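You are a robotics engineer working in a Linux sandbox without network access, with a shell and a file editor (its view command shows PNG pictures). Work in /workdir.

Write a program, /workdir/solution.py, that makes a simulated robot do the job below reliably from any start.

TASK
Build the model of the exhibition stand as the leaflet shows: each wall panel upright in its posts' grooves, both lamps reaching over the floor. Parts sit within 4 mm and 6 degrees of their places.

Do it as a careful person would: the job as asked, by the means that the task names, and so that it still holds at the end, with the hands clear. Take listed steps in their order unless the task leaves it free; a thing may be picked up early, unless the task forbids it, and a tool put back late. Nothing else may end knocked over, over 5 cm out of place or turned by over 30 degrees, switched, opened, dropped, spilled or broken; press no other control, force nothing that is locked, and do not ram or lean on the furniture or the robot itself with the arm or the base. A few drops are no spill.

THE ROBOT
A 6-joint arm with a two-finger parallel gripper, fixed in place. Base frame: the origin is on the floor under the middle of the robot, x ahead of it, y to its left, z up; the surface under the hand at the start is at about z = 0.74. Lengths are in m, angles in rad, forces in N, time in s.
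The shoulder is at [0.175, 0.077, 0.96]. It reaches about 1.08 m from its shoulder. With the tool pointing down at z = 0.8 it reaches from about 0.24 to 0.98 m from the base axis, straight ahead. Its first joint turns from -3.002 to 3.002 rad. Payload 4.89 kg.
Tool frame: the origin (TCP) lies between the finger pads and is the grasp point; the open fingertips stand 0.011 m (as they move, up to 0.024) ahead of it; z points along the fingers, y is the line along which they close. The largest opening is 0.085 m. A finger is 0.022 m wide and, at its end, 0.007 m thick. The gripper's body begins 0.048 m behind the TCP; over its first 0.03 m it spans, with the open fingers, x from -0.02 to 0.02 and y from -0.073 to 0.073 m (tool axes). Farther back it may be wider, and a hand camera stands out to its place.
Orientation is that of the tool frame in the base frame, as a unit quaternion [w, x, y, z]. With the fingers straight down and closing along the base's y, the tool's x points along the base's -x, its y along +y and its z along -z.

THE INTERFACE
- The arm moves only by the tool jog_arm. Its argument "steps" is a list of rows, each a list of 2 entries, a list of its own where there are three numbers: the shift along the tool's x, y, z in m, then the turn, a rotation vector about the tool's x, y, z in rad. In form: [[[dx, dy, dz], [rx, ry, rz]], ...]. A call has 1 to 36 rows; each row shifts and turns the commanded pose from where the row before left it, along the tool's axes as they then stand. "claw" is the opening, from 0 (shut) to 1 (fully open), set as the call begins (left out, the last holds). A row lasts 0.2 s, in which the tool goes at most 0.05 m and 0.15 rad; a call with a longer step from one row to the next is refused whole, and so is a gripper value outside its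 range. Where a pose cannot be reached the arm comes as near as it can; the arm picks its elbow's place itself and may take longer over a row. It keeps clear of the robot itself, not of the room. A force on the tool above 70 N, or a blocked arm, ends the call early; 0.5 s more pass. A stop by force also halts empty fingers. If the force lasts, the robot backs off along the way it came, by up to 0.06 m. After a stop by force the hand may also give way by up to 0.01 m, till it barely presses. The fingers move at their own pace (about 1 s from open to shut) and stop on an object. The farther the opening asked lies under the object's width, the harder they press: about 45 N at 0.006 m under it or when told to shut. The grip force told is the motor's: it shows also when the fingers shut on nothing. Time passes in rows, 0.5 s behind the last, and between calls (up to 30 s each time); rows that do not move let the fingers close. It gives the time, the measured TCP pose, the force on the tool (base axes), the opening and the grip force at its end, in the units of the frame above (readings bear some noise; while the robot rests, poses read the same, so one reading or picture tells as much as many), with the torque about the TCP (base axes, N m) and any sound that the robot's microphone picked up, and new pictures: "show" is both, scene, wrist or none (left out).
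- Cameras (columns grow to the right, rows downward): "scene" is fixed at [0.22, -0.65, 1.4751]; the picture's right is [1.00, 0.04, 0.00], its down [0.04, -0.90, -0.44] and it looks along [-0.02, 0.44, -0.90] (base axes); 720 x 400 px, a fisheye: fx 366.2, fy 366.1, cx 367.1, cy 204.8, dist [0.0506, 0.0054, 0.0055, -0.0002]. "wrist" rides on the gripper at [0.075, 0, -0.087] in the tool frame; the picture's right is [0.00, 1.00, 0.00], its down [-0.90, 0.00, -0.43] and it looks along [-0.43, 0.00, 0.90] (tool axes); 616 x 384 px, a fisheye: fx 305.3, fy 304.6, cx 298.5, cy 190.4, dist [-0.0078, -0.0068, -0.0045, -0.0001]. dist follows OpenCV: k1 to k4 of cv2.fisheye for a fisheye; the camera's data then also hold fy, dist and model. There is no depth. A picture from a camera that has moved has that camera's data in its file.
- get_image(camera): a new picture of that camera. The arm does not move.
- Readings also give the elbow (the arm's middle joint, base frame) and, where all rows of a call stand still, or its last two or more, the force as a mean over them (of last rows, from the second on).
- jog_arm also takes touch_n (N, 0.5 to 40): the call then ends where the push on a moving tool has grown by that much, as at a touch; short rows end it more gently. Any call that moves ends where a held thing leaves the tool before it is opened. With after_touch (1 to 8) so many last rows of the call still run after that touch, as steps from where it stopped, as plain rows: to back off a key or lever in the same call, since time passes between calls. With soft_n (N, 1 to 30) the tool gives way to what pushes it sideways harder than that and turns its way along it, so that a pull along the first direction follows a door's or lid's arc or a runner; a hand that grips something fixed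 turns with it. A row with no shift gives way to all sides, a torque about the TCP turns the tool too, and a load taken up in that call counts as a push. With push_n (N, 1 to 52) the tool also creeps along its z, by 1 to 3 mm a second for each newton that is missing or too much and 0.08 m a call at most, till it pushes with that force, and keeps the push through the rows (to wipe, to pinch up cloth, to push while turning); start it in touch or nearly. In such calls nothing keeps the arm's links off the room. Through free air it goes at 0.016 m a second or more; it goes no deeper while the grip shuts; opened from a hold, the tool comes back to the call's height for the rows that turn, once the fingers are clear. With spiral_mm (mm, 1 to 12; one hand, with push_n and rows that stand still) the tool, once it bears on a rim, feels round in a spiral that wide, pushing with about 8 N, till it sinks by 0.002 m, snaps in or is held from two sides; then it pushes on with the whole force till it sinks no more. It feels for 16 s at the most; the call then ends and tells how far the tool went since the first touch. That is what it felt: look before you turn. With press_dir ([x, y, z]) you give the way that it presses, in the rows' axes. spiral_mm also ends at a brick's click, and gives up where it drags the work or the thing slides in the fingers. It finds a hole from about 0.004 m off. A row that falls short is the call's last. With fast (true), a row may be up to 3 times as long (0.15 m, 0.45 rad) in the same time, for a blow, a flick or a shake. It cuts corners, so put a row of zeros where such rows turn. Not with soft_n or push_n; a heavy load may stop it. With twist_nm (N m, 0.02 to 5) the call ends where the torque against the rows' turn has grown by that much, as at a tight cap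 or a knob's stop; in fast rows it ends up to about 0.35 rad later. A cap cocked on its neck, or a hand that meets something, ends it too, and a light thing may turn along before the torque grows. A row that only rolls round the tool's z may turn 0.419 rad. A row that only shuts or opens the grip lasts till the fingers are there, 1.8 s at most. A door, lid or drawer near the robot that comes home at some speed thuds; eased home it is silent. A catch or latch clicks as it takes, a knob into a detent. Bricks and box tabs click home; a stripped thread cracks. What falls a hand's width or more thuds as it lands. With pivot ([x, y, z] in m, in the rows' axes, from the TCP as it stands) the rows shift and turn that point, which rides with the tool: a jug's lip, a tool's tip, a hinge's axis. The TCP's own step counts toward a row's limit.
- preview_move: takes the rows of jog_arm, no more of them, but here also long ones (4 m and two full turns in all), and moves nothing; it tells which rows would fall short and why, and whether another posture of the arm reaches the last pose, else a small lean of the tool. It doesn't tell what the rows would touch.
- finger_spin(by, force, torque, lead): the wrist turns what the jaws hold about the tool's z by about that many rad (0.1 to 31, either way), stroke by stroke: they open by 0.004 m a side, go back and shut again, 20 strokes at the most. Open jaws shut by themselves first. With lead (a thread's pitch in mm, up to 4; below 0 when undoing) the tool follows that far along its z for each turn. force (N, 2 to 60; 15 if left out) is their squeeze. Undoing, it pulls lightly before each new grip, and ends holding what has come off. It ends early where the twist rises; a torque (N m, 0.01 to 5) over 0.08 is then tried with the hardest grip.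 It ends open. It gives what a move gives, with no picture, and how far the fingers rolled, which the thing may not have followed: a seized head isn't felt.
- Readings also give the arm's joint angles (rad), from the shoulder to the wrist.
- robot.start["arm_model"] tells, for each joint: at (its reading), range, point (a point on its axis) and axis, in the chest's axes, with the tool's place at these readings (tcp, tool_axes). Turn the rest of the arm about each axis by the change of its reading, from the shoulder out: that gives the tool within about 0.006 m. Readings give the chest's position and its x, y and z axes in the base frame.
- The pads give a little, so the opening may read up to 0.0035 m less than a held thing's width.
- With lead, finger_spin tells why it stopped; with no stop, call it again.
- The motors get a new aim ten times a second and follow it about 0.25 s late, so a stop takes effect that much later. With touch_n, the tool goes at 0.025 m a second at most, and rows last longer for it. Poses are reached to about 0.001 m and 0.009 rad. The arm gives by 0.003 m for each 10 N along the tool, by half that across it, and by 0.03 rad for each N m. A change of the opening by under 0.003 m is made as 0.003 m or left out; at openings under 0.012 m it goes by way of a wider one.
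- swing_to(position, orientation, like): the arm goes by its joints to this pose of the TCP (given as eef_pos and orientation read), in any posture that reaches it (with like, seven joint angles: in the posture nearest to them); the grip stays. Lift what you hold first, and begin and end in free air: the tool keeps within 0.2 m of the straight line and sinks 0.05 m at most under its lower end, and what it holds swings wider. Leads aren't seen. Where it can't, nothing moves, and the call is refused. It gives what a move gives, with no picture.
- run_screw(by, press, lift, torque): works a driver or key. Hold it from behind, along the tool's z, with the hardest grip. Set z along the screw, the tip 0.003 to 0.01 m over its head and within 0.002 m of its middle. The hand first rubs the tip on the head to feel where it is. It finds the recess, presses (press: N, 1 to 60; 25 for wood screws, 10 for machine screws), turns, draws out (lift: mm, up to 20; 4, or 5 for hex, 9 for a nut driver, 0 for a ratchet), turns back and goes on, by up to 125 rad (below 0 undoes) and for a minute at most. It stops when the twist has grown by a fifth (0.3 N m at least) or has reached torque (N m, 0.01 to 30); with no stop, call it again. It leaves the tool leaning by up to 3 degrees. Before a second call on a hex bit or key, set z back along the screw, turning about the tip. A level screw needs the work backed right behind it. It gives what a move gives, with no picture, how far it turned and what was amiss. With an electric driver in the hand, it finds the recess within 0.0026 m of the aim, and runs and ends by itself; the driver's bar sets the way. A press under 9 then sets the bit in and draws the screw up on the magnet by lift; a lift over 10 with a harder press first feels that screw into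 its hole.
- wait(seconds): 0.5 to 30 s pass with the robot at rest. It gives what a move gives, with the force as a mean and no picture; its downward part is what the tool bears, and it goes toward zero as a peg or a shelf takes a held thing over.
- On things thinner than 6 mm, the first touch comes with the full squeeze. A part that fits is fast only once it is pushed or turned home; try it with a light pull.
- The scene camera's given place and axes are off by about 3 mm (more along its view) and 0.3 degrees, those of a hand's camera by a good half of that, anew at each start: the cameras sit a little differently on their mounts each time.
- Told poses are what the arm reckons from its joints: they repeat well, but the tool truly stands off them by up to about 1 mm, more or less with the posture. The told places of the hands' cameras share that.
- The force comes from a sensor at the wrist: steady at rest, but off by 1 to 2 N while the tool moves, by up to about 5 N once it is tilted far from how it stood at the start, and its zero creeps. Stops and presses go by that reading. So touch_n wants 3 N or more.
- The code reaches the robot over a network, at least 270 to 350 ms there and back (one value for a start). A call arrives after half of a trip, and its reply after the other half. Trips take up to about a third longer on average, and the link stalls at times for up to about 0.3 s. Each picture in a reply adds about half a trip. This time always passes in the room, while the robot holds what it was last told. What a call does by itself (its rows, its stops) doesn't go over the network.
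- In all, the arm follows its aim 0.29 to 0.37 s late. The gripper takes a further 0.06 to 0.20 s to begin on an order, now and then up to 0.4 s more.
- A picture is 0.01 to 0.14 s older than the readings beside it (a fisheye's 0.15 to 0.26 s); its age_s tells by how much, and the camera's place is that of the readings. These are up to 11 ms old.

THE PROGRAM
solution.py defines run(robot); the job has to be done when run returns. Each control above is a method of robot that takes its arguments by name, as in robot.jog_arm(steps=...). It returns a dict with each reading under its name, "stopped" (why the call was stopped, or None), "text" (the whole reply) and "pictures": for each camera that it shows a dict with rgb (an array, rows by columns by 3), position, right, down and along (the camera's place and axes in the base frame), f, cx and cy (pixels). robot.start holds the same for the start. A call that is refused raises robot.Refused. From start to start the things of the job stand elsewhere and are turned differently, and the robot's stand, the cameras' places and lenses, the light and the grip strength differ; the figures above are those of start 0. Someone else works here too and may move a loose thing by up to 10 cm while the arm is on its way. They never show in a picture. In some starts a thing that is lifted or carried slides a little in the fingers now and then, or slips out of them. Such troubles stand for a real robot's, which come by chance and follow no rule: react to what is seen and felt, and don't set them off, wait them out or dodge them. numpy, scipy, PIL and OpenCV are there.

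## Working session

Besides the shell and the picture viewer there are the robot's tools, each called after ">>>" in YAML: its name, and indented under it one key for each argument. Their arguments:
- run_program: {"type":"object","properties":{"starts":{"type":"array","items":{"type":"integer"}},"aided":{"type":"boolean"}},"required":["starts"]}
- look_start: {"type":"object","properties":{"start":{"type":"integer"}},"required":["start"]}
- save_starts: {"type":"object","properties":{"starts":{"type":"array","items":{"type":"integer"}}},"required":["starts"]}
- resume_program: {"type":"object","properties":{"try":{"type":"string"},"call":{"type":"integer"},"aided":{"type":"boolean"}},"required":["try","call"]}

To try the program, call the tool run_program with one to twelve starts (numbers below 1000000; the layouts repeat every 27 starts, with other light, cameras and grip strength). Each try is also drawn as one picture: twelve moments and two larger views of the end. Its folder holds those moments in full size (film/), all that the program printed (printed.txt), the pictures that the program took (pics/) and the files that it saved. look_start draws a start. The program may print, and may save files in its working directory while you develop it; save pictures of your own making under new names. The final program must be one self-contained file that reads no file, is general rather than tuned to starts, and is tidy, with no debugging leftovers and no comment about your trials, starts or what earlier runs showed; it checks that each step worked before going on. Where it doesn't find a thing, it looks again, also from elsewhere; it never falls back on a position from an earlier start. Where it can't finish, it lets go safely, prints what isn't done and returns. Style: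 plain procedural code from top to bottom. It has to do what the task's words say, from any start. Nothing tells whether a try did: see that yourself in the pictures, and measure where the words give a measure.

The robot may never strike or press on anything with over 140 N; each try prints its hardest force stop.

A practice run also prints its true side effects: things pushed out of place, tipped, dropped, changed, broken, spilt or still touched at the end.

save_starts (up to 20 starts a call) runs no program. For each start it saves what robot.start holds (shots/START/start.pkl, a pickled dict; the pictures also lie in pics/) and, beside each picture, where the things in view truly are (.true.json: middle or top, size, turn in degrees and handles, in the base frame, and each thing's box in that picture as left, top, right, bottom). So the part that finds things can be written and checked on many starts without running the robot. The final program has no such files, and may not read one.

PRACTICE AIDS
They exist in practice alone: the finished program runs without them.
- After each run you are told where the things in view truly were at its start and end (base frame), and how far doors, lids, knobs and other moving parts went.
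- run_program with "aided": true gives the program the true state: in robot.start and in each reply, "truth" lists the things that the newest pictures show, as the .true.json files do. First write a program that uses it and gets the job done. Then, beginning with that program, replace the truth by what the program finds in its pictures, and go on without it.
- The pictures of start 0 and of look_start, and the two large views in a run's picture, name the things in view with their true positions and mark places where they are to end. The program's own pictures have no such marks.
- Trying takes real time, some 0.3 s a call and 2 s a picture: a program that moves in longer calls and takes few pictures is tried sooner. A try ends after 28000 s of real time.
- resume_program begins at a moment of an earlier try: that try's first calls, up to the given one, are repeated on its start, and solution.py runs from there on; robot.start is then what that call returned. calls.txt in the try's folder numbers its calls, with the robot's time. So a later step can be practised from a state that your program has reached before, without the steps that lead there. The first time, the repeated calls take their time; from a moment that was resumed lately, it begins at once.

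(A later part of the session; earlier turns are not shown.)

```bash
cd /workdir/dev; cat src/80_grasps.py src/85_handle.py
```

```text
# ---------------------------------------------------------------- choosing a grasp

HARD = 5
BACK_OFF = 0.05
HOVER = 0.009
CAMERA_PLACE = (0.075, 0, -0.087)
TILTS = (0, 5, 10, 15, 20, 25, 30, 37, 45, 52, 60, -5, -10, -15, -22, -30, -45)


def is_upright(T):
    return T[2, 2] > 0.98


def points_all_over(kind):
    """The x and z of the points at which to take a fallen part, each with its widths there."""
    how, (length, _, height) = PARTS[kind], SHAPES[kind]["high"] / MM
    if kind == "table":
        return [(0, 54, how.widths), (0, 4, (28.2, 28.2)), (0, 29, (7.7, 7.7))]
    points = list(dict.fromkeys(grip[:2] for grip in how.grips))
    xs = np.linspace(11 - length, length - 11, 5 if length > 50 else 3) if length > 30 else [0]
    zs = np.linspace(height - 9, 9, 3 if kind in PANELS else int(height / 15))
    return [(x, z, how.widths) for x, z in points + [(x, z) for z in zs for x in xs if kind not in ("lamp", "beam")]]


def pinches_of(kind, fallen):
    """Poses of the fingertips on a part, each with its width there, how far they bite and how awkward it is.
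    A fallen part is taken from all round; a low one also by its top and underside."""
    how = PARTS[kind]
    headings, tilts, grips = max(how.turns, 4), TILTS, [(x, z, bite, how.widths) for x, z, bite in how.grips]
    if fallen:
        tilts = range(-180, 180, 15)
        grips = [(x, z, bite, widths) for bite in (9, 5, 2) for x, z, widths in points_all_over(kind)]
    for k, tilt, (rank, (x, z, bite, widths)) in itertools.product(range(headings), tilts, enumerate(grips)):
        if widths[k % 2] and not (k % 2 and x):
            tips = seat(x, 0, z) @ upright_tool((0, 0, 0), 2 * np.pi * k / headings, tilt * DEG) @ pose(Z * bite * MM)
            penalty = (tilt / 25 if tilt >= 0 else 0.5 - tilt / 15) + rank * min(0.25, 4 / len(grips))
            yield tips, widths[k % 2] * MM, bite, penalty
    if fallen and kind in LOOSE:
        height = SHAPES[kind]["high"][2]
        for x, roll, tilt in itertools.product((0, -60, 60) if kind == "beam" else [0], (90, -90), tilts):
            across = pose((x * MM, 0, height / 2)) @ turn(X * roll * DEG)
            yield across @ upright_tool((0, 0, 0), 0, tilt * DEG) @ pose(Z * MM), height, 6, abs(x) / 100


def fouls(kind, tool, width):
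    """Whether a part that is held so would be touched by anything but the pads."""
    frames, halves = map(np.array, zip(*(hand_boxes if kind == "lamp" else body_boxes)(width + 8 * MM)))
    points = carry(inverse(tool), SHAPES[kind]["edges"][:, 0])
    return (gaps(tool @ frames, halves, outline_boxes(kind, np.eye(4))).min() < (1.5 if kind == "lamp" else 4) * MM
            or any(((low < points) & (points < high)).all(1).any() for low, high in finger_limits(width + MM)))


@functools.lru_cache(maxsize=None)
def grasps_of(kind, fallen):
    """Ways to hold a part, as tool poses in the part's frame, the handiest first.  Any for a fallen one is hard.
    Jaws that come askew turn a small part square as they shut, or else span it by its corners."""
    found = []
    for tips, width, bite, penalty in pinches_of(kind, fallen):
        tool = tips @ pose(-Z * fingertip_ahead(width))
        if fouls(kind, tool, width):
            continue
        aside, _, ahead = carry(inverse(tool), -Z * 0.02) - CAMERA_PLACE
        blind = (abs(carry(tool, CAMERA_PLACE)[0]) < PARTS[kind].end) + 2 * (aside > 0.15 * ahead)
        penalty += 2.5 * blind + (width > 0.06) + 3 * (bite < 6)
        penalty = HARD + penalty / 2 if fallen else penalty
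        for gap, skew, extra in ((9, 0, 0), (4, 0, 0.8), (4, 20, 4), (4, -20, 4)):
            span = width * (1 + abs(skew) / 72)
            if skew == 0 or (kind in ("tower", "plinth", "lamp") and bite > 6 and not fallen):
                found.append(SimpleNamespace(tool=tool, taking=turn(Z * skew * DEG) @ tool, width=width, span=span,
                                             opening=min(span + 2 * gap * MM, FULL_OPENING), penalty=penalty + extra))
    return sorted(found, key=lambda grasp: grasp.penalty)


def strain(job, poses, boxes, obstacles):
    """Nothing where the poses leave room and reach to spare, and infinite where they leave none."""
    joints, reach = joints_for(job.arm, poses)
    gap = clearance(job.arm, joints, boxes, obstacles).min() if reach.min() > 0 else -1
    if gap < 1.5 * MM or np.ptp(joints[:, 5]) > 1:
        return np.inf
    return 3 * max(1 - gap / (7 * MM), 0) + np.interp(reach.min(), (0, 0.01, 0.04), (3.5, 1.5, 0))


def backed_off(tool, distance=BACK_OFF):
    return tool @ pose(-Z * distance)


def rack_round(job, T):
    """The rack in which a part with this pose stands, or None."""
    for rack in (thing for thing in job.things if thing.kind in SLOTS and is_upright(T)):
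        if inside(SHAPES[rack.kind]["solids"], carry(inverse(rack.pose), [T[:3, 3]])):
            return rack
    return None


def depth_in_rack(job, T):
    rack = rack_round(job, T)
    return job.level + SHAPES[rack.kind]["high"][2] - T[2, 3] if rack else 0


def way_out(job, part):
    """The shift that takes a part out of its seat or rack, or off the bench."""
    over_floor = (np.abs(carry(inverse(job.floor.pose), part.pose[:3, 3])) < SHAPES["floor"]["high"])[:2].all()
    depth = PARTS[part.kind].depth if over_floor else depth_in_rack(job, part.pose)
    return part.pose[:3, 2] * (depth + 0.01) if is_upright(part.pose) else Z * 0.02


def hand_strain(job, grasp, tool, shift, obstacles):
    """The strain of coming to this tool pose with the hand open, and of leaving by the shift with it shut."""
    if tool[2, 2] > 0.1:
        return np.inf
    coming = [backed_off(tool, d) for d in np.linspace(0, BACK_OFF, 4)]
    leaving = [moved(tool, shift * share) for share in np.linspace(0, 1, 4)]
    first = strain(job, leaving, hand_boxes(grasp.width), obstacles)
    return first if first == np.inf else max(first, strain(job, coming, hand_boxes(grasp.opening), obstacles))


def with_room(job, grasps, poses, obstacles):
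    """A quick sifting: the grasps that leave room for the arm and the hand at any of a part's poses."""
    tools, widths = np.array([grasp.tool for grasp in grasps]), np.array([grasp.width for grasp in grasps])
    free = np.zeros(len(grasps), bool)
    for T, width in itertools.product(poses, set(widths)):
        tried = ~free & (widths == width) & (tools[:, :3, 2] @ T[2, :3] <= 0.1)
        for nearby in obstacles[:1], obstacles:
            if tried.any():
                tried[tried] = room(job, T @ tools[tried], hand_boxes(width), nearby, 2 * MM) > MM
        free |= tried
    return list(itertools.compress(grasps, free))


def grasps_for(job, parts, goals, obstacles):
    """The usual grasps if one of the parts is upright; if all have fallen, those from all round that have room."""
    kind = parts[0].kind
    usual = grasps_of(kind, False) if any(is_upright(part.pose) for part in parts) else []
    if not all(part.dropped or not is_upright(part.pose) for part in parts):
        return usual
    further = with_room(job, grasps_of(kind, True), [part.pose for part in parts], obstacles)
    if goals:
        further = with_room(job, further, goals, obstacles)
    return sorted(usual + further, key=lambda grasp: grasp.penalty)


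def can_take(job, part, obstacles):
    """The grasps with which the hand gets at a part and away with it."""
    shift = way_out(job, part)
    return (grasp for grasp in grasps_for(job, [part], [], obstacles)
            if hand_strain(job, grasp, part.pose @ grasp.taking, shift, obstacles) < np.inf)


def ranked_plans(job, parts, goal, depth):
    """Plans to bring one of the parts to the goal, which lies so deep, from the easiest on.
    A grasp that is askew serves only to stand a part on the bench."""
    kind, waiting = parts[0].kind, []
    count = PARTS[kind].turns
    spins = [turn(Z * 2 * np.pi * k / count) for k in range(count)]
    around = {part: (obstacles_but(job, part), way_out(job, part)) for part in parts}
    at_goal, strains = obstacles_but(job, *parts), {}
    grasps = grasps_for(job, parts, [goal @ spin for spin in spins], at_goal)
    for grasp in (grasp for grasp in grasps if depth == 0 or grasp.span == grasp.width):
        while waiting and waiting[0].cost <= grasp.penalty + 0.3:
            yield waiting.pop(0)
        for part, (obstacles, shift) in around.items():
            taking = hand_strain(job, grasp, part.pose @ grasp.taking, shift, obstacles)
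            taking += 2 * sum(np.less(apart(part.pose @ grasp.taking, T), (0.04, 0.3)).all() for T in job.bad_grasps)
            for spin in spins if taking < np.inf else []:
                tool = goal @ spin @ grasp.tool
                key = (tool.round(5) + 0.0).tobytes(), grasp.opening
                if key not in strains:
                    strains[key] = hand_strain(job, grasp, tool, Z * (depth + HOVER), at_goal)
                rolls = joints_for(job.arm, [part.pose @ grasp.taking, tool])[0][:, 5]
                cost = grasp.penalty + taking + strains[key] + 0.1 * np.abs(rolls).sum()
                if cost < np.inf:
                    waiting.append(SimpleNamespace(part=part, grasp=grasp, spin=spin, cost=cost))
        waiting.sort(key=lambda plan: plan.cost)
    yield from waiting


def choose_plan(job, parts, goal, depth):
    """The easiest plan for which there is a clear way, or None."""
    for plan in itertools.islice(ranked_plans(job, parts, goal, depth), 25):
        part, grasp = plan.part, plan.grasp
        target = part.pose @ grasp.taking
        over = moved(goal @ plan.spin @ grasp.tool, Z * (depth + HOVER))
        boxes = laden_boxes(grasp.width, part.kind, inverse(grasp.tool))
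        if (route(job, job.aim, backed_off(target), hand_boxes(grasp.opening), obstacles_but(job))
                and route(job, moved(target, way_out(job, part)), over, boxes, obstacles_but(job, part))
                and robot_allows(job, arc(job.arm, job.aim, backed_off(target), 0.15) + [target])):
            return plan
    return None


# ---------------------------------------------------------------- taking a part

def claw_for(opening):
    return float(np.clip(opening / FULL_OPENING, 0, 1))


def feel(job, goal, force, step, **options):
    """Goes straight to the goal and stops at a touch.  Tells whether it arrived."""
    return jog(job, line(job.aim, goal, step), touch_n=force, **options)


def approach(job, part, grasp):
    """Brings the open fingers before the part and makes sure that it is still there.
    One picture tells little of a post's distance, so that is left as its rack gives it."""
    for least in (SURE, 0.35):
        view = snap(job, way_to(job, backed_off(part.pose @ grasp.taking), grasp.opening), claw=claw_for(grasp.opening))
        agreement, T = confirm(job, part, [view])
        if part.kind == "post" and rack_round(job, part.pose):
            T = moved(part.pose, job.tool[:3, 1] * ((T - part.pose)[:3, 3] @ job.tool[:3, 1]))
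        if agreement > least:
            part.pose = T
            return
        was, middle = part.pose, middle_of(SHAPES[part.kind])
        find_again(job, part)
        if np.abs(carry(was, middle) - carry(part.pose, middle)).max() > 3 * MM:
            break
        part.pose = was
    raise Trouble(f"the {part.kind} was not where it had been")


def take(job, plan):
    """Grasps the plan's part and lifts it out."""
    part, grasp = plan.part, plan.grasp
    approach(job, part, grasp)
    target = part.pose @ grasp.taking
    job.bad_grasps.append(target)
    if joints_for(job.arm, target)[1][0] <= 0:
        raise Trouble(f"the {part.kind} stands farther off than it seemed")
    glide(job, line(job.aim, backed_off(target, BACK_OFF - 0.005)))
    part.doubtful = True
    if not feel(job, target, 5, 4 * MM):
        glide(job, line(job.aim, backed_off(target), 0.01))
        raise Trouble(f"the fingers met something on their way to the {part.kind}")
    settle_aim(job)
    jog(job, [job.aim], claw=0)
    play = min(6 * MM if part.kind == "counter" else 2.5 * MM, grasp.width / 2)
    if not grasp.width - play < job.width < grasp.span + play:
        jog(job, [job.aim], claw=claw_for(grasp.opening))
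        glide(job, line(job.aim, backed_off(target), 0.01))
        raise Trouble(f"the fingers did not get the {part.kind}")
    offset = inverse(target) @ job.tool
    job.held, job.grasp, part.doubtful = part, grasp, False
    tool = grasp.taking if job.width > (grasp.width + grasp.span) / 2 else grasp.tool
    job.hold = job.first_hold = inverse(tool @ pose(offset[:3, 3] * (1, 0, 1)) @ turn(turn_vector(offset) * Y))
    glide(job, line(job.aim, moved(job.aim, way_out(job, part)), 0.008))


# ---------------------------------------------------------------- measuring a held part and its seat

def likely_slides(view, form, T, pinch, others, swing, farthest):
    """Poses that a held shape may have come to by sliding, mostly downwards, and turning between the pads.
    Each has its merit: how many of the shape's edges it lays on edges of the picture."""
    points, leverage, _, _ = edge_offsets(view, visible_edges(view, form, T, others), T, 1)
    telling = 1 - (unit(leverage) @ pinch[:3, 1]) ** 2
    chosen = np.argsort(-telling * np.random.default_rng(0).uniform(0.5, 1, len(points)))[:60]
    across = unit(project(view, points[chosen] + 1e-5 * unit(leverage[chosen])) - project(view, points[chosen]))
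    down, angles = unit(-pinch[2, :3] * (1, 0, 1)), np.arange(-12, 12.1, 0.4)
    turned = np.array([carry(turn(Y * angle * DEG) @ inverse(pinch), points[chosen]) for angle in angles])
    found = []
    for band in np.arange(-4.8, farthest, 2.4):
        drop, side = np.transpose(list(itertools.product(band + np.array([-0.8, 0, 0.8]), np.arange(-4.8, 4.9, 0.8))))
        shifts = (np.outer(drop, down) + np.outer(side, np.cross(Y, down))) * MM
        pixels = project(view, carry(pinch, turned[:, None] + shifts[:, None]))
        slope = sum(sample(image, pixels) * across[:, k, None] for k, image in enumerate(slopes(view)))
        merit = np.minimum(np.linalg.norm(slope, axis=-1) / 10, 1) @ unit(telling[chosen] + 0.1) ** 2
        merit -= 0.01 / swing * abs(angles[:, None]) + 0.04 * abs(side)
        merit -= np.interp(drop, (-6, 0, 4, 40), (0.2, 0, 0.085, 0.14))
        j, k = np.unravel_index(merit.argmax(), merit.shape)
        found.append((merit[j, k], twisted(pinch, np.r_[shifts[k], Y * angles[j] * DEG]) @ T))
    return sorted(found, key=lambda pair: -pair[0])[:6]


def measure_hold(job, view, former, farthest):
    """Measures how the held part sits between the fingers, if it may have slid so many mm from a former hold.
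    Long parts swing there more readily than others; one that is held by a thin rim may also tip across the jaws."""
    form, pinch = SHAPES[job.held.kind], job.tool @ pose(Z * (fingertip_ahead(job.width) - 0.008))
    others, swing = scenery(job, job.held), 0.7 if PARTS[job.held.kind].end else 0.25
    T = fit([view], form, job.tool @ former, (0.3, 0.6, 0.3, 0.2, 0.1, 0.2), others, pinch)[0]
    fits = [(merit, *fit([view], form, slid, (1, 0.3, 1, 0.1, swing, 0.1), others, pinch, (2.5, 1.5, 1.5)))
            for merit, slid in likely_slides(view, form, T, pinch, others, swing, farthest)]
    _, T, agreement, _ = max(fits, key=lambda found: found[0] + found[2] / 2)
    tipped, better, _ = fit([view], form, T, (1, 0.5, 1, 3, 3, 0.1), others, pinch, (8, 6, 4, 2.5, 1.5))
    job.hold = inverse(job.tool) @ (tipped if better > agreement + 0.15 else T)
    return agreement


def lengthwise_slide(job, view):
    """How far the held beam has slid along its length, or 0 if its measured hold explains the picture as well.
    Where neither of its ends shows, this is the middle of the stretch that is possible."""
    def merit(hold):
        _, agreement, count = fit([view], SHAPES["beam"], job.tool @ hold, (2, 0.6, 1, 0.2, 0.5, 0.2),
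                                  scenery(job, job.held), job.tool, (6, 3, 1.5))
        return agreement * count

    slides = np.arange(-0.1, 0.101, 0.004)
    merits = np.array([merit(job.first_hold @ pose(X * slide)) for slide in slides])
    return 0 if merit(job.hold) >= 0.85 * merits.max() else slides[merits >= 0.9 * merits.max()].mean()


def measure_floor(job, view, place):
    """Sets the floor's pose right for the neighbourhood of a seat; False if the picture does not bear it out."""
    set_floor(job, job.floor.pose)
    fits = [fit([view], SHAPES["floor"], job.floor.pose, (2, 2, 1, 0.1, 0.1, 0.5), scenery(job, job.floor),
                pose((job.floor.pose @ place)[:3, 3]), reaches) for reaches in ((2.5, 1.5, 1.5), (8, 4, 2.5, 1.5))]
    floor, agreement, _ = max(fits, key=lambda found: found[1])
    if agreement > 0.5:
        job.floor.pose = floor
        settle_parts(job)
    return agreement > 0.5


def measure_seat(job, view, kind, place):
    """Where a seat lies in this picture, going by the tops of the posts that are to bear the part."""
    goal, top = job.floor.pose @ place, SHAPES["post"]["high"] * Z
    shifts = []
    for post in job.things:
        if post.kind == "post" and post.seat is not None and place[2, 3] > (FLOOR_TOP - 1) * MM:
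            along, across, _ = np.abs((inverse(place) @ post.seat)[:3, 3])
            if along < SHAPES[kind]["high"][0] + 8 * MM and across < 8 * MM:
                T = fit([view], SHAPES["post"], post.pose, (0.6, 0.6, 0.3, 0.2, 0.2, 1), scenery(job, post),
                        post.pose @ pose(top), (2.5, 1.5))[0]
                shifts.append(carry(T, top) - carry(post.pose, top))
    return moved(goal, np.mean(shifts or [Z], axis=0) * (1, 1, 0))


def measure_slot(job, view, goal):
    """Where the rack's slot lies in this picture, if the goal is in one."""
    rack = rack_round(job, goal)
    if not rack:
        return goal
    within = inverse(rack.pose) @ goal
    x, y = min(SLOTS[rack.kind], key=lambda at: np.linalg.norm(within[:2, 3] / MM - at))
    T = fit([view], SHAPES[rack.kind], rack.pose, (2, 2, 0.5, 0.1, 0.1, 0.5), scenery(job, rack), pose(goal[:3, 3]))[0]
    return T @ seat(x, y, 4, 90 * round(yaw_of(within) / DEG / 90))


# ---------------------------------------------------------------- putting a part in

def steer(job, wanted):
    """Brings the held part's underside to the wanted pose.  The arm moves by whole millimetres and
    half degrees, so a slight lean has to make up the fractions."""
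    leans = list(itertools.product((0, -1, 1), (0, -1, 1), [0])) if PARTS[job.held.kind].end == 0 else [(0, 0, 0)]
    glide(job, line(job.aim, wanted @ inverse(job.hold), 0.008))
    expected = job.tool
    for _ in range(3):
        part = job.tool @ job.hold
        twist = turn_vector(wanted @ inverse(part)) / (0.5 * DEG)
        options = []
        for lean in leans:
            step = turned_about(job.tool[:3, 3], (twist.round() + lean) * 0.5 * DEG)
            miss = (wanted - step @ part)[:3, 3] / MM
            options.append((np.linalg.norm((miss - miss.round())[:2]) + 0.06 * np.abs(lean).sum(),
                            moved(step, miss.round() * MM)))
        left, step = min(options, key=lambda pair: pair[0])
        if np.linalg.norm((wanted - part)[:2, 3]) / MM < max(left + 0.15, 0.3) and abs(twist[2]) < 0.7:
            break
        aim = step @ between(expected, job.tool, 0.5) @ inverse(expected) @ job.aim
        expected = step @ job.tool
        jog(job, [aim])


def height_over(job, goal):
    """How far the held part's underside lies over the goal, at its lowest and at its highest."""
    corners = SHAPES[job.held.kind]["corners"]
    wanted = carry(goal, corners)[:, 2]
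    heights = (carry(job.tool @ job.hold, corners)[:, 2] - wanted)[wanted < wanted.min() + 2 * MM]
    return heights.min(), heights.max()


def lowest_seat(kind):
    """How far under its goal a part may still be seated.  One that sits on posts can also pass beside them."""
    return -6 * MM if kind in ("lamp", "beam") else -20 * MM


def poke(job, goal, depth):
    """Lowers the held part straight down; True if it comes to sit at the goal.  A panel that catches on
    a post turns between the fingers before that can be felt, so its entry is checked in a picture."""
    def lower_to(height, force, step):
        return feel(job, moved(job.aim, Z * (height - height_over(job, goal)[1])), force, step)

    if depth > 0.015 and not lower_to(depth - 4 * MM, 4, MM):
        return False
    if job.held.kind in PANELS:
        measure_hold(job, snap(job), job.hold, 3)
        if height_over(job, goal)[1] > depth - 2 * MM:
            return False
    if depth > 0.015:
        lower_to(4 * MM, 7, 3 * MM)
    if lower_to(lowest_seat(job.held.kind), 5 if depth < 0.008 else 8, MM):
        return False
    if job.held.kind == "post" and 2.5 * MM < height_over(job, goal)[1] < depth - 4 * MM:
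        lower_to(-6 * MM, 18, MM)
    return np.mean(height_over(job, goal)) < np.clip(depth / 4, 2.5 * MM, 5 * MM)


def comes_free(job, rise, unloaded):
    """Draws the held part up bit by bit; False as soon as it sticks."""
    for T in line(job.aim, moved(job.aim, Z * rise), 2 * MM):
        jog(job, [T])
        if job.reply["contact_force"][2] < unloaded - 4.5:
            return False
    return True


def try_to_seat(job, goal, depth, attempt):
    """One try at the goal, aimed a little differently each time.  After a miss the part is lifted clear again,
    unless it has wedged in its seat: then it is pushed on, and slides home once it is let go."""
    dither = np.r_[job.chance.normal(0, min(0.12 * attempt, 0.7) * MM, 2), 0]
    if not feel(job, moved(goal, Z * (depth + HOVER)) @ inverse(job.hold), 5, 4 * MM):
        glide(job, [moved(job.aim, Z * HOVER)])
        return False
    steer(job, moved(goal, Z * (depth + 3 * MM) + dither))
    start, unloaded = job.aim[2, 3], job.reply["contact_force"][2]
    if poke(job, goal, depth):
        return True
    entered = lowest_seat(job.held.kind) + 2 * MM < height_over(job, goal)[1] < depth - 4 * MM
    if entered and not (depth > 0.015 and comes_free(job, start - job.aim[2, 3], unloaded)):
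        feel(job, moved(job.aim, -Z * (height_over(job, goal)[1] + 6 * MM)), 25, MM)
        return True
    rise = max(start - job.aim[2, 3], depth - height_over(job, goal)[0]) + HOVER + 0.02 * PARTS[job.held.kind].end
    glide(job, line(job.aim, moved(job.aim, Z * rise), 0.008))
    return False


def sighting_pose(job, goal, depth):
    """A tool pose just over the goal, and if there is room, so far aside that the part leaves it in view."""
    over = moved(goal, Z * depth) @ inverse(job.hold)
    boxes, obstacles = laden_boxes(job.width, job.held.kind, job.hold), obstacles_but(job, job.held)
    aside = job.chance.choice((-1, 1)) * job.chance.uniform(0.015, 0.02) * (depth > 0.008)
    for side, height in ((aside, 0.02), (-aside, 0.02), (aside, HOVER), (-aside, HOVER), (0, 0.02), (0, HOVER)):
        T = moved(over, Z * height + side * over[:3, 1])
        if room(job, [T, moved(over, Z * height)], boxes, obstacles).min() > 4 * MM:
            break
    return T


def hover(job, goal, depth):
    """Brings the held part close over the goal, measures its hold there and gives the picture.
    A part that has slid hangs lower, so the last of the way is felt."""
    sight = sighting_pose(job, goal, depth)
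    if apart(job.aim, sight)[0] > 0.05:
        above = lifts(job, sight, laden_boxes(job.width, job.held.kind, job.hold), obstacles_but(job, job.held))
        glide(job, way_to(job, above[min(1, len(above) - 1)]))
    view = snap(job, [] if feel(job, sight, 5, 4 * MM) else [moved(job.aim, Z * 0.012)])
    measure_hold(job, view, job.first_hold, 45)
    slide = lengthwise_slide(job, view) if job.held.kind == "beam" else 0
    if abs(slide) > 3 * MM:
        job.hold = job.first_hold = job.first_hold @ pose(X * slide)
        raise Trouble("the beam has slid along between the fingers")
    return view


def put_in(job, place):
    """Carries the held part to its seat and works it in."""
    kind, depth = job.held.kind, PARTS[job.held.kind].depth
    for attempt in range(14):
        view = hover(job, job.floor.pose @ place, depth)
        if not measure_floor(job, view, place):
            find_again(job, job.floor)
        elif try_to_seat(job, measure_seat(job, view, kind, place), depth, attempt):
            return
    raise Trouble(f"the {kind} does not go in")


def let_go(job):
    """Opens the fingers a little and draws them off the part; gives a picture of it."""
    job.held.doubtful, job.held = True, None
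    jog(job, [job.aim], claw=claw_for(job.grasp.opening))
    return snap(job, line(job.aim, backed_off(job.aim), 0.01))


def set_down(job, goal):
    """Stands the held part on the bench, or back in its rack, and lets go."""
    part, depth = job.held, depth_in_rack(job, goal)
    for attempt in range(20 if depth else 2):
        if try_to_seat(job, measure_slot(job, hover(job, goal, depth), goal), depth, attempt):
            break
    else:
        feel(job, moved(job.aim, -Z * 0.05), 4, 2 * MM)
    part.pose, part.seat = goal, None
    agreement, T = confirm(job, part, [let_go(job)])
    if agreement > SURE:
        part.pose, part.doubtful = T, False


def build_in(job, plan, place):
    """Takes a part, puts it on its seat and checks it.  It stays doubtful unless the picture shows it there;
    the beam always does, for the picture shows only one of its ends."""
    part = plan.part
    take(job, plan)
    put_in(job, place @ plan.spin)
    job.bad_grasps.pop()
    part.seat = place @ plan.spin
    settle_parts(job)
    view = let_go(job)
    measure_floor(job, view, part.seat)
    agreement, T = confirm(job, part, [view])
    part.doubtful = agreement < SURE or not sits_at(part, T) or part.kind == "beam"


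def free_hand(job):
    """After a failed step: a part that is still held goes back to where it came from.
    One that has slipped out is looked for first under the hand: where it came from, on a seat or on the bench."""
    part, here = job.held, job.tool @ job.hold
    if has_hold(job):
        set_down(job, part.pose)
        return
    if np.linalg.norm((here - part.pose)[:2, 3]) > 5 * MM:
        part.pose = flat_pose(*here[:2, 3], job.level, yaw_of(here))
    for kind, place in open_tasks(job):
        if kind == part.kind and np.linalg.norm((job.floor.pose @ place - here)[:2, 3]) < 5 * MM:
            part.seat = place
    settle_parts(job)
    part.doubtful, part.dropped, job.held = True, True, None
```

```bash
cd /workdir/dev; cat src/87_ahead.py src/90_run.py src/72_fallen.py
```

```text
# ---------------------------------------------------------------- thinking ahead

FLOOR_HOOKS = seat(1.7, -40.2, 22, -6.3)


def easiest(job, parts, goal, depth):
    return next(ranked_plans(job, parts, goal, depth), SimpleNamespace(part=parts[0], cost=np.inf))


def imagined(job, shift):
    """A copy of what is known, with the floor shifted."""
    later = copy.copy(job)
    later.things = [copy.copy(thing) for thing in job.things]
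    later.floor = later.things[job.things.index(job.floor)]
    set_floor(later, moved(job.floor.pose, shift))
    return later


def rehearse(later, tasks):
    """Builds on in an imagined world.  Gives each goal with its easiest plan, before the part is put there."""
    for kind, place in tasks:
        if spare(later, kind):
            goal = later.floor.pose @ place
            plan = easiest(later, spare(later, kind), goal, PARTS[kind].depth)
            yield goal, plan
            plan.part.seat, plan.part.pose = place, goal


def gaps_round(kind, poses, obstacles):
    """For each pose, the room between such a thing and the obstacles."""
    return np.min([gaps(np.array(poses) @ T, np.tile(half, (len(poses), 1)), obstacles)
                   for T, half in outline_boxes(kind, np.eye(4))], axis=0)


def in_floors_way(job, shift):
    """The things that the floor would come too near to, if it were shifted."""
    things = []
    for thing in job.things:
        before, after = gaps_round("floor", [job.floor.pose, moved(job.floor.pose, shift)],
                                   outline_boxes(thing.kind, thing.pose))
        if thing is not job.floor and after < min(before - MM, (12 if thing.kind in LOOSE else 4) * MM):
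            things.append(thing)
    return things


def floor_shift(job, tasks):
    """A short shift of the bare floor towards the robot, if its far seats are hard to reach; else zero."""
    def costs(shift):
        later = imagined(job, shift)
        later.things = [thing for thing in later.things if thing.kind not in LOOSE]
        return np.minimum([plan.cost for _, plan in rehearse(later, tasks)] + [0], 4 * HARD)

    def effort(shift):
        things, stays_on = in_floors_way(job, shift), on_bench(job, "floor", [moved(job.floor.pose, shift)])
        if any(thing.kind not in LOOSE for thing in things) or not stays_on:
            return np.inf
        return costs(shift).sum() + len(things)

    none = np.zeros(3)
    if job.floor_drawn or any(thing.seat is not None for thing in job.things) or costs(none).max() < HARD:
        return none
    bearing = bearing_of(job, job.floor.pose[:3, 3])[1]
    shifts = [-length * turn(Z * (bearing + side))[:3, 0] for length in (0.03, 0.044) for side in (0, -0.35, 0.35)]
    return min([none] + shifts, key=effort)


def free_spots(job, later, part, twin):
    """Poses on the bench that are free for a part both now and later, the roomiest first.
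    One that has fallen over may also be laid down another way.  A panel stands only in its slot."""
    if part.kind in PANELS:
        return [part.home]
    rests = [np.eye(4)] if is_upright(part.pose) else rests_of(part.kind)
    places = job.chance.permutation([spot for spot in job.bench.spots if bearing_of(job, spot)[0] < 0.85])
    poses = np.array([flat_pose(*place[:2], job.level, job.chance.uniform(-np.pi, np.pi)) @ job.chance.choice(rests)
                      for place in places for _ in range(12 if part.kind == "beam" else 1)])
    poses = poses[on_bench(job, part.kind, poses)]
    free = gaps_round(part.kind, poses, obstacles_but(job, part)[1:] + obstacles_but(later, twin)[1:])
    merit = free - 0.1 * np.maximum([bearing_of(job, T[:3, 3])[0] - 0.72 for T in poses], 0)
    return [poses[k] for k in np.argsort(-merit, kind="stable") if free[k] > 10 * MM]


def plan_aside(job, part, later, twin, goal, bound):
    """A plan and a spot to set a part down on, from where it will cost less than the bound to bring to its goal."""
    if not any(can_take(job, part, obstacles_but(job, part))):
        return None
    rated = []
    for twin.pose in free_spots(job, later, part, twin)[:40]:
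        cost = easiest(later, [twin], goal, PARTS[part.kind].depth).cost
        if cost < bound:
            rated.append((cost + easiest(job, [part], twin.pose, depth_in_rack(job, twin.pose)).cost, twin.pose))
    twin.pose = part.pose
    for cost, spot in sorted(rated, key=lambda pair: pair[0])[:5]:
        plan = choose_plan(job, [part], spot, depth_in_rack(job, spot)) if cost < np.inf else None
        if plan:
            return plan, spot @ plan.spin
    return None


def make_room(job, tasks, shift, in_the_way):
    """Sets aside the first part that is in the way, or that would be hard to get at when its turn comes.
    Tells whether there was one."""
    later = imagined(job, shift)
    for goal, plan in rehearse(later, tasks):
        part = job.things[later.things.index(plan.part)]
        if part in in_the_way or (plan.cost > HARD and not rack_round(job, part.pose)):
            found = plan_aside(job, part, later, plan.part, goal, np.inf if part in in_the_way else plan.cost - 2)
            if found:
                plan, spot = found
                take(job, plan)
                set_down(job, spot @ turn(Z * yaw_of(plan.grasp.tool @ job.hold)))
                job.bad_grasps.pop()
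                return True
    return False


def hook_grips(job, shift):
    """Tool poses in the floor's frame with the open fingertips on the bottoms of two pockets."""
    for tilt, heading in itertools.product(np.radians((0, 20, 30)), (np.pi / 2, -np.pi / 2)):
        corner = turn(Z * heading)[:3, 0] * (14 * np.sin(tilt) - 11) * MM
        grip = FLOOR_HOOKS @ upright_tool(corner, heading, tilt) @ pose((-0.011, 0, -fingertip_ahead(FULL_OPENING)))
        poses = [moved(job.floor.pose @ grip, shift * share + Z * height) for share in (0, 1) for height in (0, 0.04)]
        yield strain(job, poses, hand_boxes(FULL_OPENING), obstacles_but(job, job.floor)) + 4 * tilt, grip


def draw_floor(job, shift):
    """Sets the fingers into the pockets of the table and the counter, grips what is between and draws the floor."""
    grip = min(hook_grips(job, shift), key=lambda pair: pair[0])[1]
    for attempt in range(8):
        view = snap(job, way_to(job, moved(job.floor.pose @ grip, Z * 0.035), FULL_OPENING), claw=1)
        if not measure_floor(job, view, FLOOR_HOOKS):
            job.floor.doubtful = True
            return
        target = moved(job.floor.pose @ grip, np.r_[job.chance.normal(0, min(0.4 * attempt, 1.2) * MM, 2), 0])
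        glide(job, line(job.aim, moved(target, Z * 0.012), 0.008))
        feel(job, moved(target, -Z * 3 * MM), 5, MM)
        if job.tool[2, 3] < target[2, 3] + 3 * MM:
            job.floor_drawn = job.floor.doubtful = True
            jog(job, [moved(job.aim, Z * (job.tool[2, 3] + 0.5 * MM - job.aim[2, 3]))])
            jog(job, [job.aim], claw=0.8)
            start = job.tool[:3, 3]
            feel(job, moved(job.aim, shift), 35, 4 * MM)
            set_floor(job, moved(job.floor.pose, job.tool[:3, 3] - start))
            jog(job, [job.aim], claw=1)
        glide(job, line(job.aim, moved(job.aim, Z * 0.035), 0.008))
        if job.floor_drawn:
            return
    job.floor_drawn = True
    raise Trouble("the fingers do not get into the floor's pockets")


# ---------------------------------------------------------------- the job

def blockers(job, part):
    """The posts and loose parts that keep the hand from a part, those first that block the most grasps."""
    movable = [thing for kind in dict.fromkeys(LOOSE + ["post"]) for thing in spare(job, kind) if thing is not part]
    tools = [part.pose @ grasp.tool for grasp in can_take(job, part, obstacles_but(job, part, *movable))] or [job.aim]
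    blocked = {thing: (room(job, tools, hand_boxes(0.04), outline_boxes(thing.kind, thing.pose)) < 5 * MM).sum()
               for thing in movable}
    return sorted((thing for thing in movable if blocked[thing]), key=lambda thing: -blocked[thing])


def do_next(job):
    """Does the one thing that is due: clears up after a failed step, makes room, or builds in the next part.
    Within one of the leaflet's steps, a part that cannot be had yet waits for the others."""
    tasks, doubtful = open_tasks(job), [thing for thing in job.things if thing.doubtful]
    if job.held:
        return free_hand(job)
    if doubtful:
        return find_again(job, doubtful[0])
    first = tasks[0][0]
    if not spare(job, first):
        note_missing(job, look_over_bench(job, job.chance.uniform(-0.6, 0.6)))
    if not spare(job, first):
        raise Trouble(f"the {first} is not to be seen")
    shift = floor_shift(job, tasks)
    if make_room(job, tasks, shift, in_floors_way(job, shift)):
        return None
    if np.any(shift):
        return draw_floor(job, shift)
    step = next(dict(step) for step in STEPS if first in dict(step))
    for kind, place in tasks:
        if kind in step and spare(job, kind):
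            plan = choose_plan(job, spare(job, kind), job.floor.pose @ place, PARTS[kind].depth)
            if plan:
                return build_in(job, plan, place)
    part = spare(job, first)[0]
    if not any(make_room(job, tasks, shift, [thing]) for thing in blockers(job, part)):
        part.doubtful = part.dropped
        raise Trouble(f"there is no way to bring the {first} to its place")
    return None


def build(job):
    """Goes on till all is built and checked, or till several tries in a row have led no further."""
    outcomes, fewest = [], np.inf
    while open_tasks(job) or any(thing.doubtful for thing in job.things):
        if len(open_tasks(job)) < fewest:
            outcomes, fewest = [], len(open_tasks(job))
        try:
            do_next(job)
            outcomes.append(None)
        except (Trouble, job.robot.Refused) as trouble:
            print(f"Trouble: {trouble}.")
            outcomes.append(str(trouble))
        if len(outcomes) > 24 or (outcomes[-1] and outcomes.count(outcomes[-1]) > 4):
            return


def withdraw(job):
    """Puts down what is still held and takes the hand up, clear of everything."""
    if job.held:
        try:
            free_hand(job)
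        except Trouble:
            if job.held:
                feel(job, moved(job.aim, Z * (job.level - job.aim[2, 3])), 4, 4 * MM)
                let_go(job)
    radius, bearing = bearing_of(job, (job.floor.pose if job.floor else job.aim)[:3, 3])
    glide(job, way_to(job, upright_tool(polar(job, max(radius - 0.17, 0.4), bearing, 1.15), bearing)))


def run(robot):
    job = begin(robot)
    for stage in (survey, build, withdraw):
        try:
            if stage is not build or job.bench:
                stage(job)
        except (Trouble, robot.Refused) as trouble:
            print(f"Trouble: {trouble}.")
    undone = [kind for kind, _ in open_tasks(job)] + [t.kind for t in job.things if t.doubtful and t.seat is not None]
    print("Not done: " + ", ".join(undone) + "." if undone else "The stand is built.")


# ---------------------------------------------------------------- finding a part that has fallen

ASLANT = (8, 8, 8, 8, 8, 8)


def strange_edges(job, view, without):
    """For twelve directions: how far each pixel lies from an edge of that direction which no known thing explains."""
    channel = np.hypot(*slopes(view)).argmax(2)[..., None]
    across, down = (np.take_along_axis(image, channel, 2)[..., 0] for image in slopes(view))
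    edges = cv2.Canny(np.int16(16 * across), np.int16(16 * down), 64, 128, L2gradient=True)
    for thing in (thing for thing in job.things if thing not in without):
        seen = visible_edges(view, SHAPES[thing.kind], thing.pose, scenery(job, thing, *without))
        for ends in project(view, carry(thing.pose, seen[:, :1] + seen[:, 1:2] * [[-8 * MM], [8 * MM]])):
            cv2.line(edges, *np.int32(ends.round()).tolist(), 0, 3)
    direction = np.arctan2(across, -down) * 12 / np.pi
    blanks = [np.uint8((edges == 0) | (abs((direction - k + 6) % 12 - 6) > 1)) for k in range(12)]
    return np.array([cv2.distanceTransform(blank, cv2.DIST_L2, 3) for blank in blanks])


def edge_merits(view, depth, nearness, points):
    """For many sets of points along edges, each point with a second one just ahead: how near to like edges they lie."""
    pixels, ahead = project(view, points)
    across, down = np.moveaxis(ahead - pixels, -1, 0)
    direction = np.int32(np.arctan2(down, across) * 12 / np.pi + 12.5) % 12
    distance = np.linalg.norm(points[0] - view["eye"][:3, 3], axis=-1)
    shown = sample(depth, pixels / 2, cv2.INTER_NEAREST) > distance - 4 * MM
    columns, rows = np.moveaxis(np.int32(pixels + 0.5) * shown[..., None], -1, 0)
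    return (nearness[direction, rows, columns] * shown).mean(1)


def tumbled_poses(job, views, form, centre, radius, without):
    """Poses at any slant that lay a shape on strange edges, but not on the leaflet's print.  They are bred from
    random ones, in which the lowest corner lies between the bench and the height of the floor."""
    def merits_of(places, axes):
        lowest = job.level + np.abs(axes[:, 2]) @ (form["high"] - form["low"]) / 2
        places[:, 2] = np.clip(places[:, 2], lowest, lowest + 0.032)
        points = places[:, None] + probes[:, None] @ axes.transpose(0, 2, 1)
        return sum(edge_merits(*sight, points) for sight in zip(views, depths, nearnesses))

    leaflet = [(SHAPES[thing.kind]["solids"], thing.pose) for thing in spare(job, "leaflet")]
    depths = [depth_map(view, scenery(job, *without)) for view in views]
    depths = [depth * ((depth < depth_map(view, leaflet)) | (depth > 8)) for view, depth in zip(views, depths)]
    distances = [strange_edges(job, view, without) for view in views]
    edges = job.chance.permutation(form["edges"])[:40]
    probes = np.array([edges[:, 0], edges[:, 0] + 0.1 * MM * edges[:, 1]]) - middle_of(form)
    spots = job.bench.spots[np.linalg.norm((job.bench.spots - centre)[:, :2], axis=1) < radius]
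    places = job.chance.choice(spots, int(3e5 * radius) // 5000 * 5000) if len(spots) else np.tile(centre, (5000, 1))
    places = places + job.chance.uniform(-0.006, (0.006, 0.006, 0.126), places.shape)
    axes = Rotation.from_quat(job.chance.normal(size=(len(places), 4))).as_matrix()
    for count, size in zip(np.geomspace(2000, 50, 20).astype(int), np.geomspace(1, 0.12, 20)):
        nearnesses = [near - 0.7 * near.mean(0) for near in (np.exp(-far / (14 * float(size))) for far in distances)]
        merits = np.concatenate([merits_of(places[k:k + 5000], axes[k:k + 5000]) for k in range(0, len(places), 5000)])
        places, axes, merits = (values[np.argsort(-merits)[:count]] for values in (places, axes, merits))
        for _ in range(6000 // count):
            shifted = places + job.chance.normal(0, 0.012 * size, places.shape)
            turned = Rotation.from_rotvec(job.chance.normal(0, 0.2 * size, places.shape)).as_matrix() @ axes
            new = merits_of(shifted, turned)
            better = new > merits
            places[better], axes[better], merits[better] = shifted[better], turned[better], new[better]
    return [pose(*pair) @ pose(-middle_of(form)) for pair in zip(places, axes)]


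def rate_fallen(views, form, T, others):
    """Like judge, but colours are less sure in a part that has fallen, and one that hardly shows counts for little."""
    T, agreement, count = fit(views, form, T, ASLANT, others, pose(carry(T, middle_of(form))), (6, 4, 2.5, 1.5))
    shown = min(count / (0.5 * len(form["edges"])), 1)
    rating = agreement * (shown ** 2 * colour_match(views, form, T, others)) ** 0.25
    return 0 if overlaps(form, T, others) else rating, T
```

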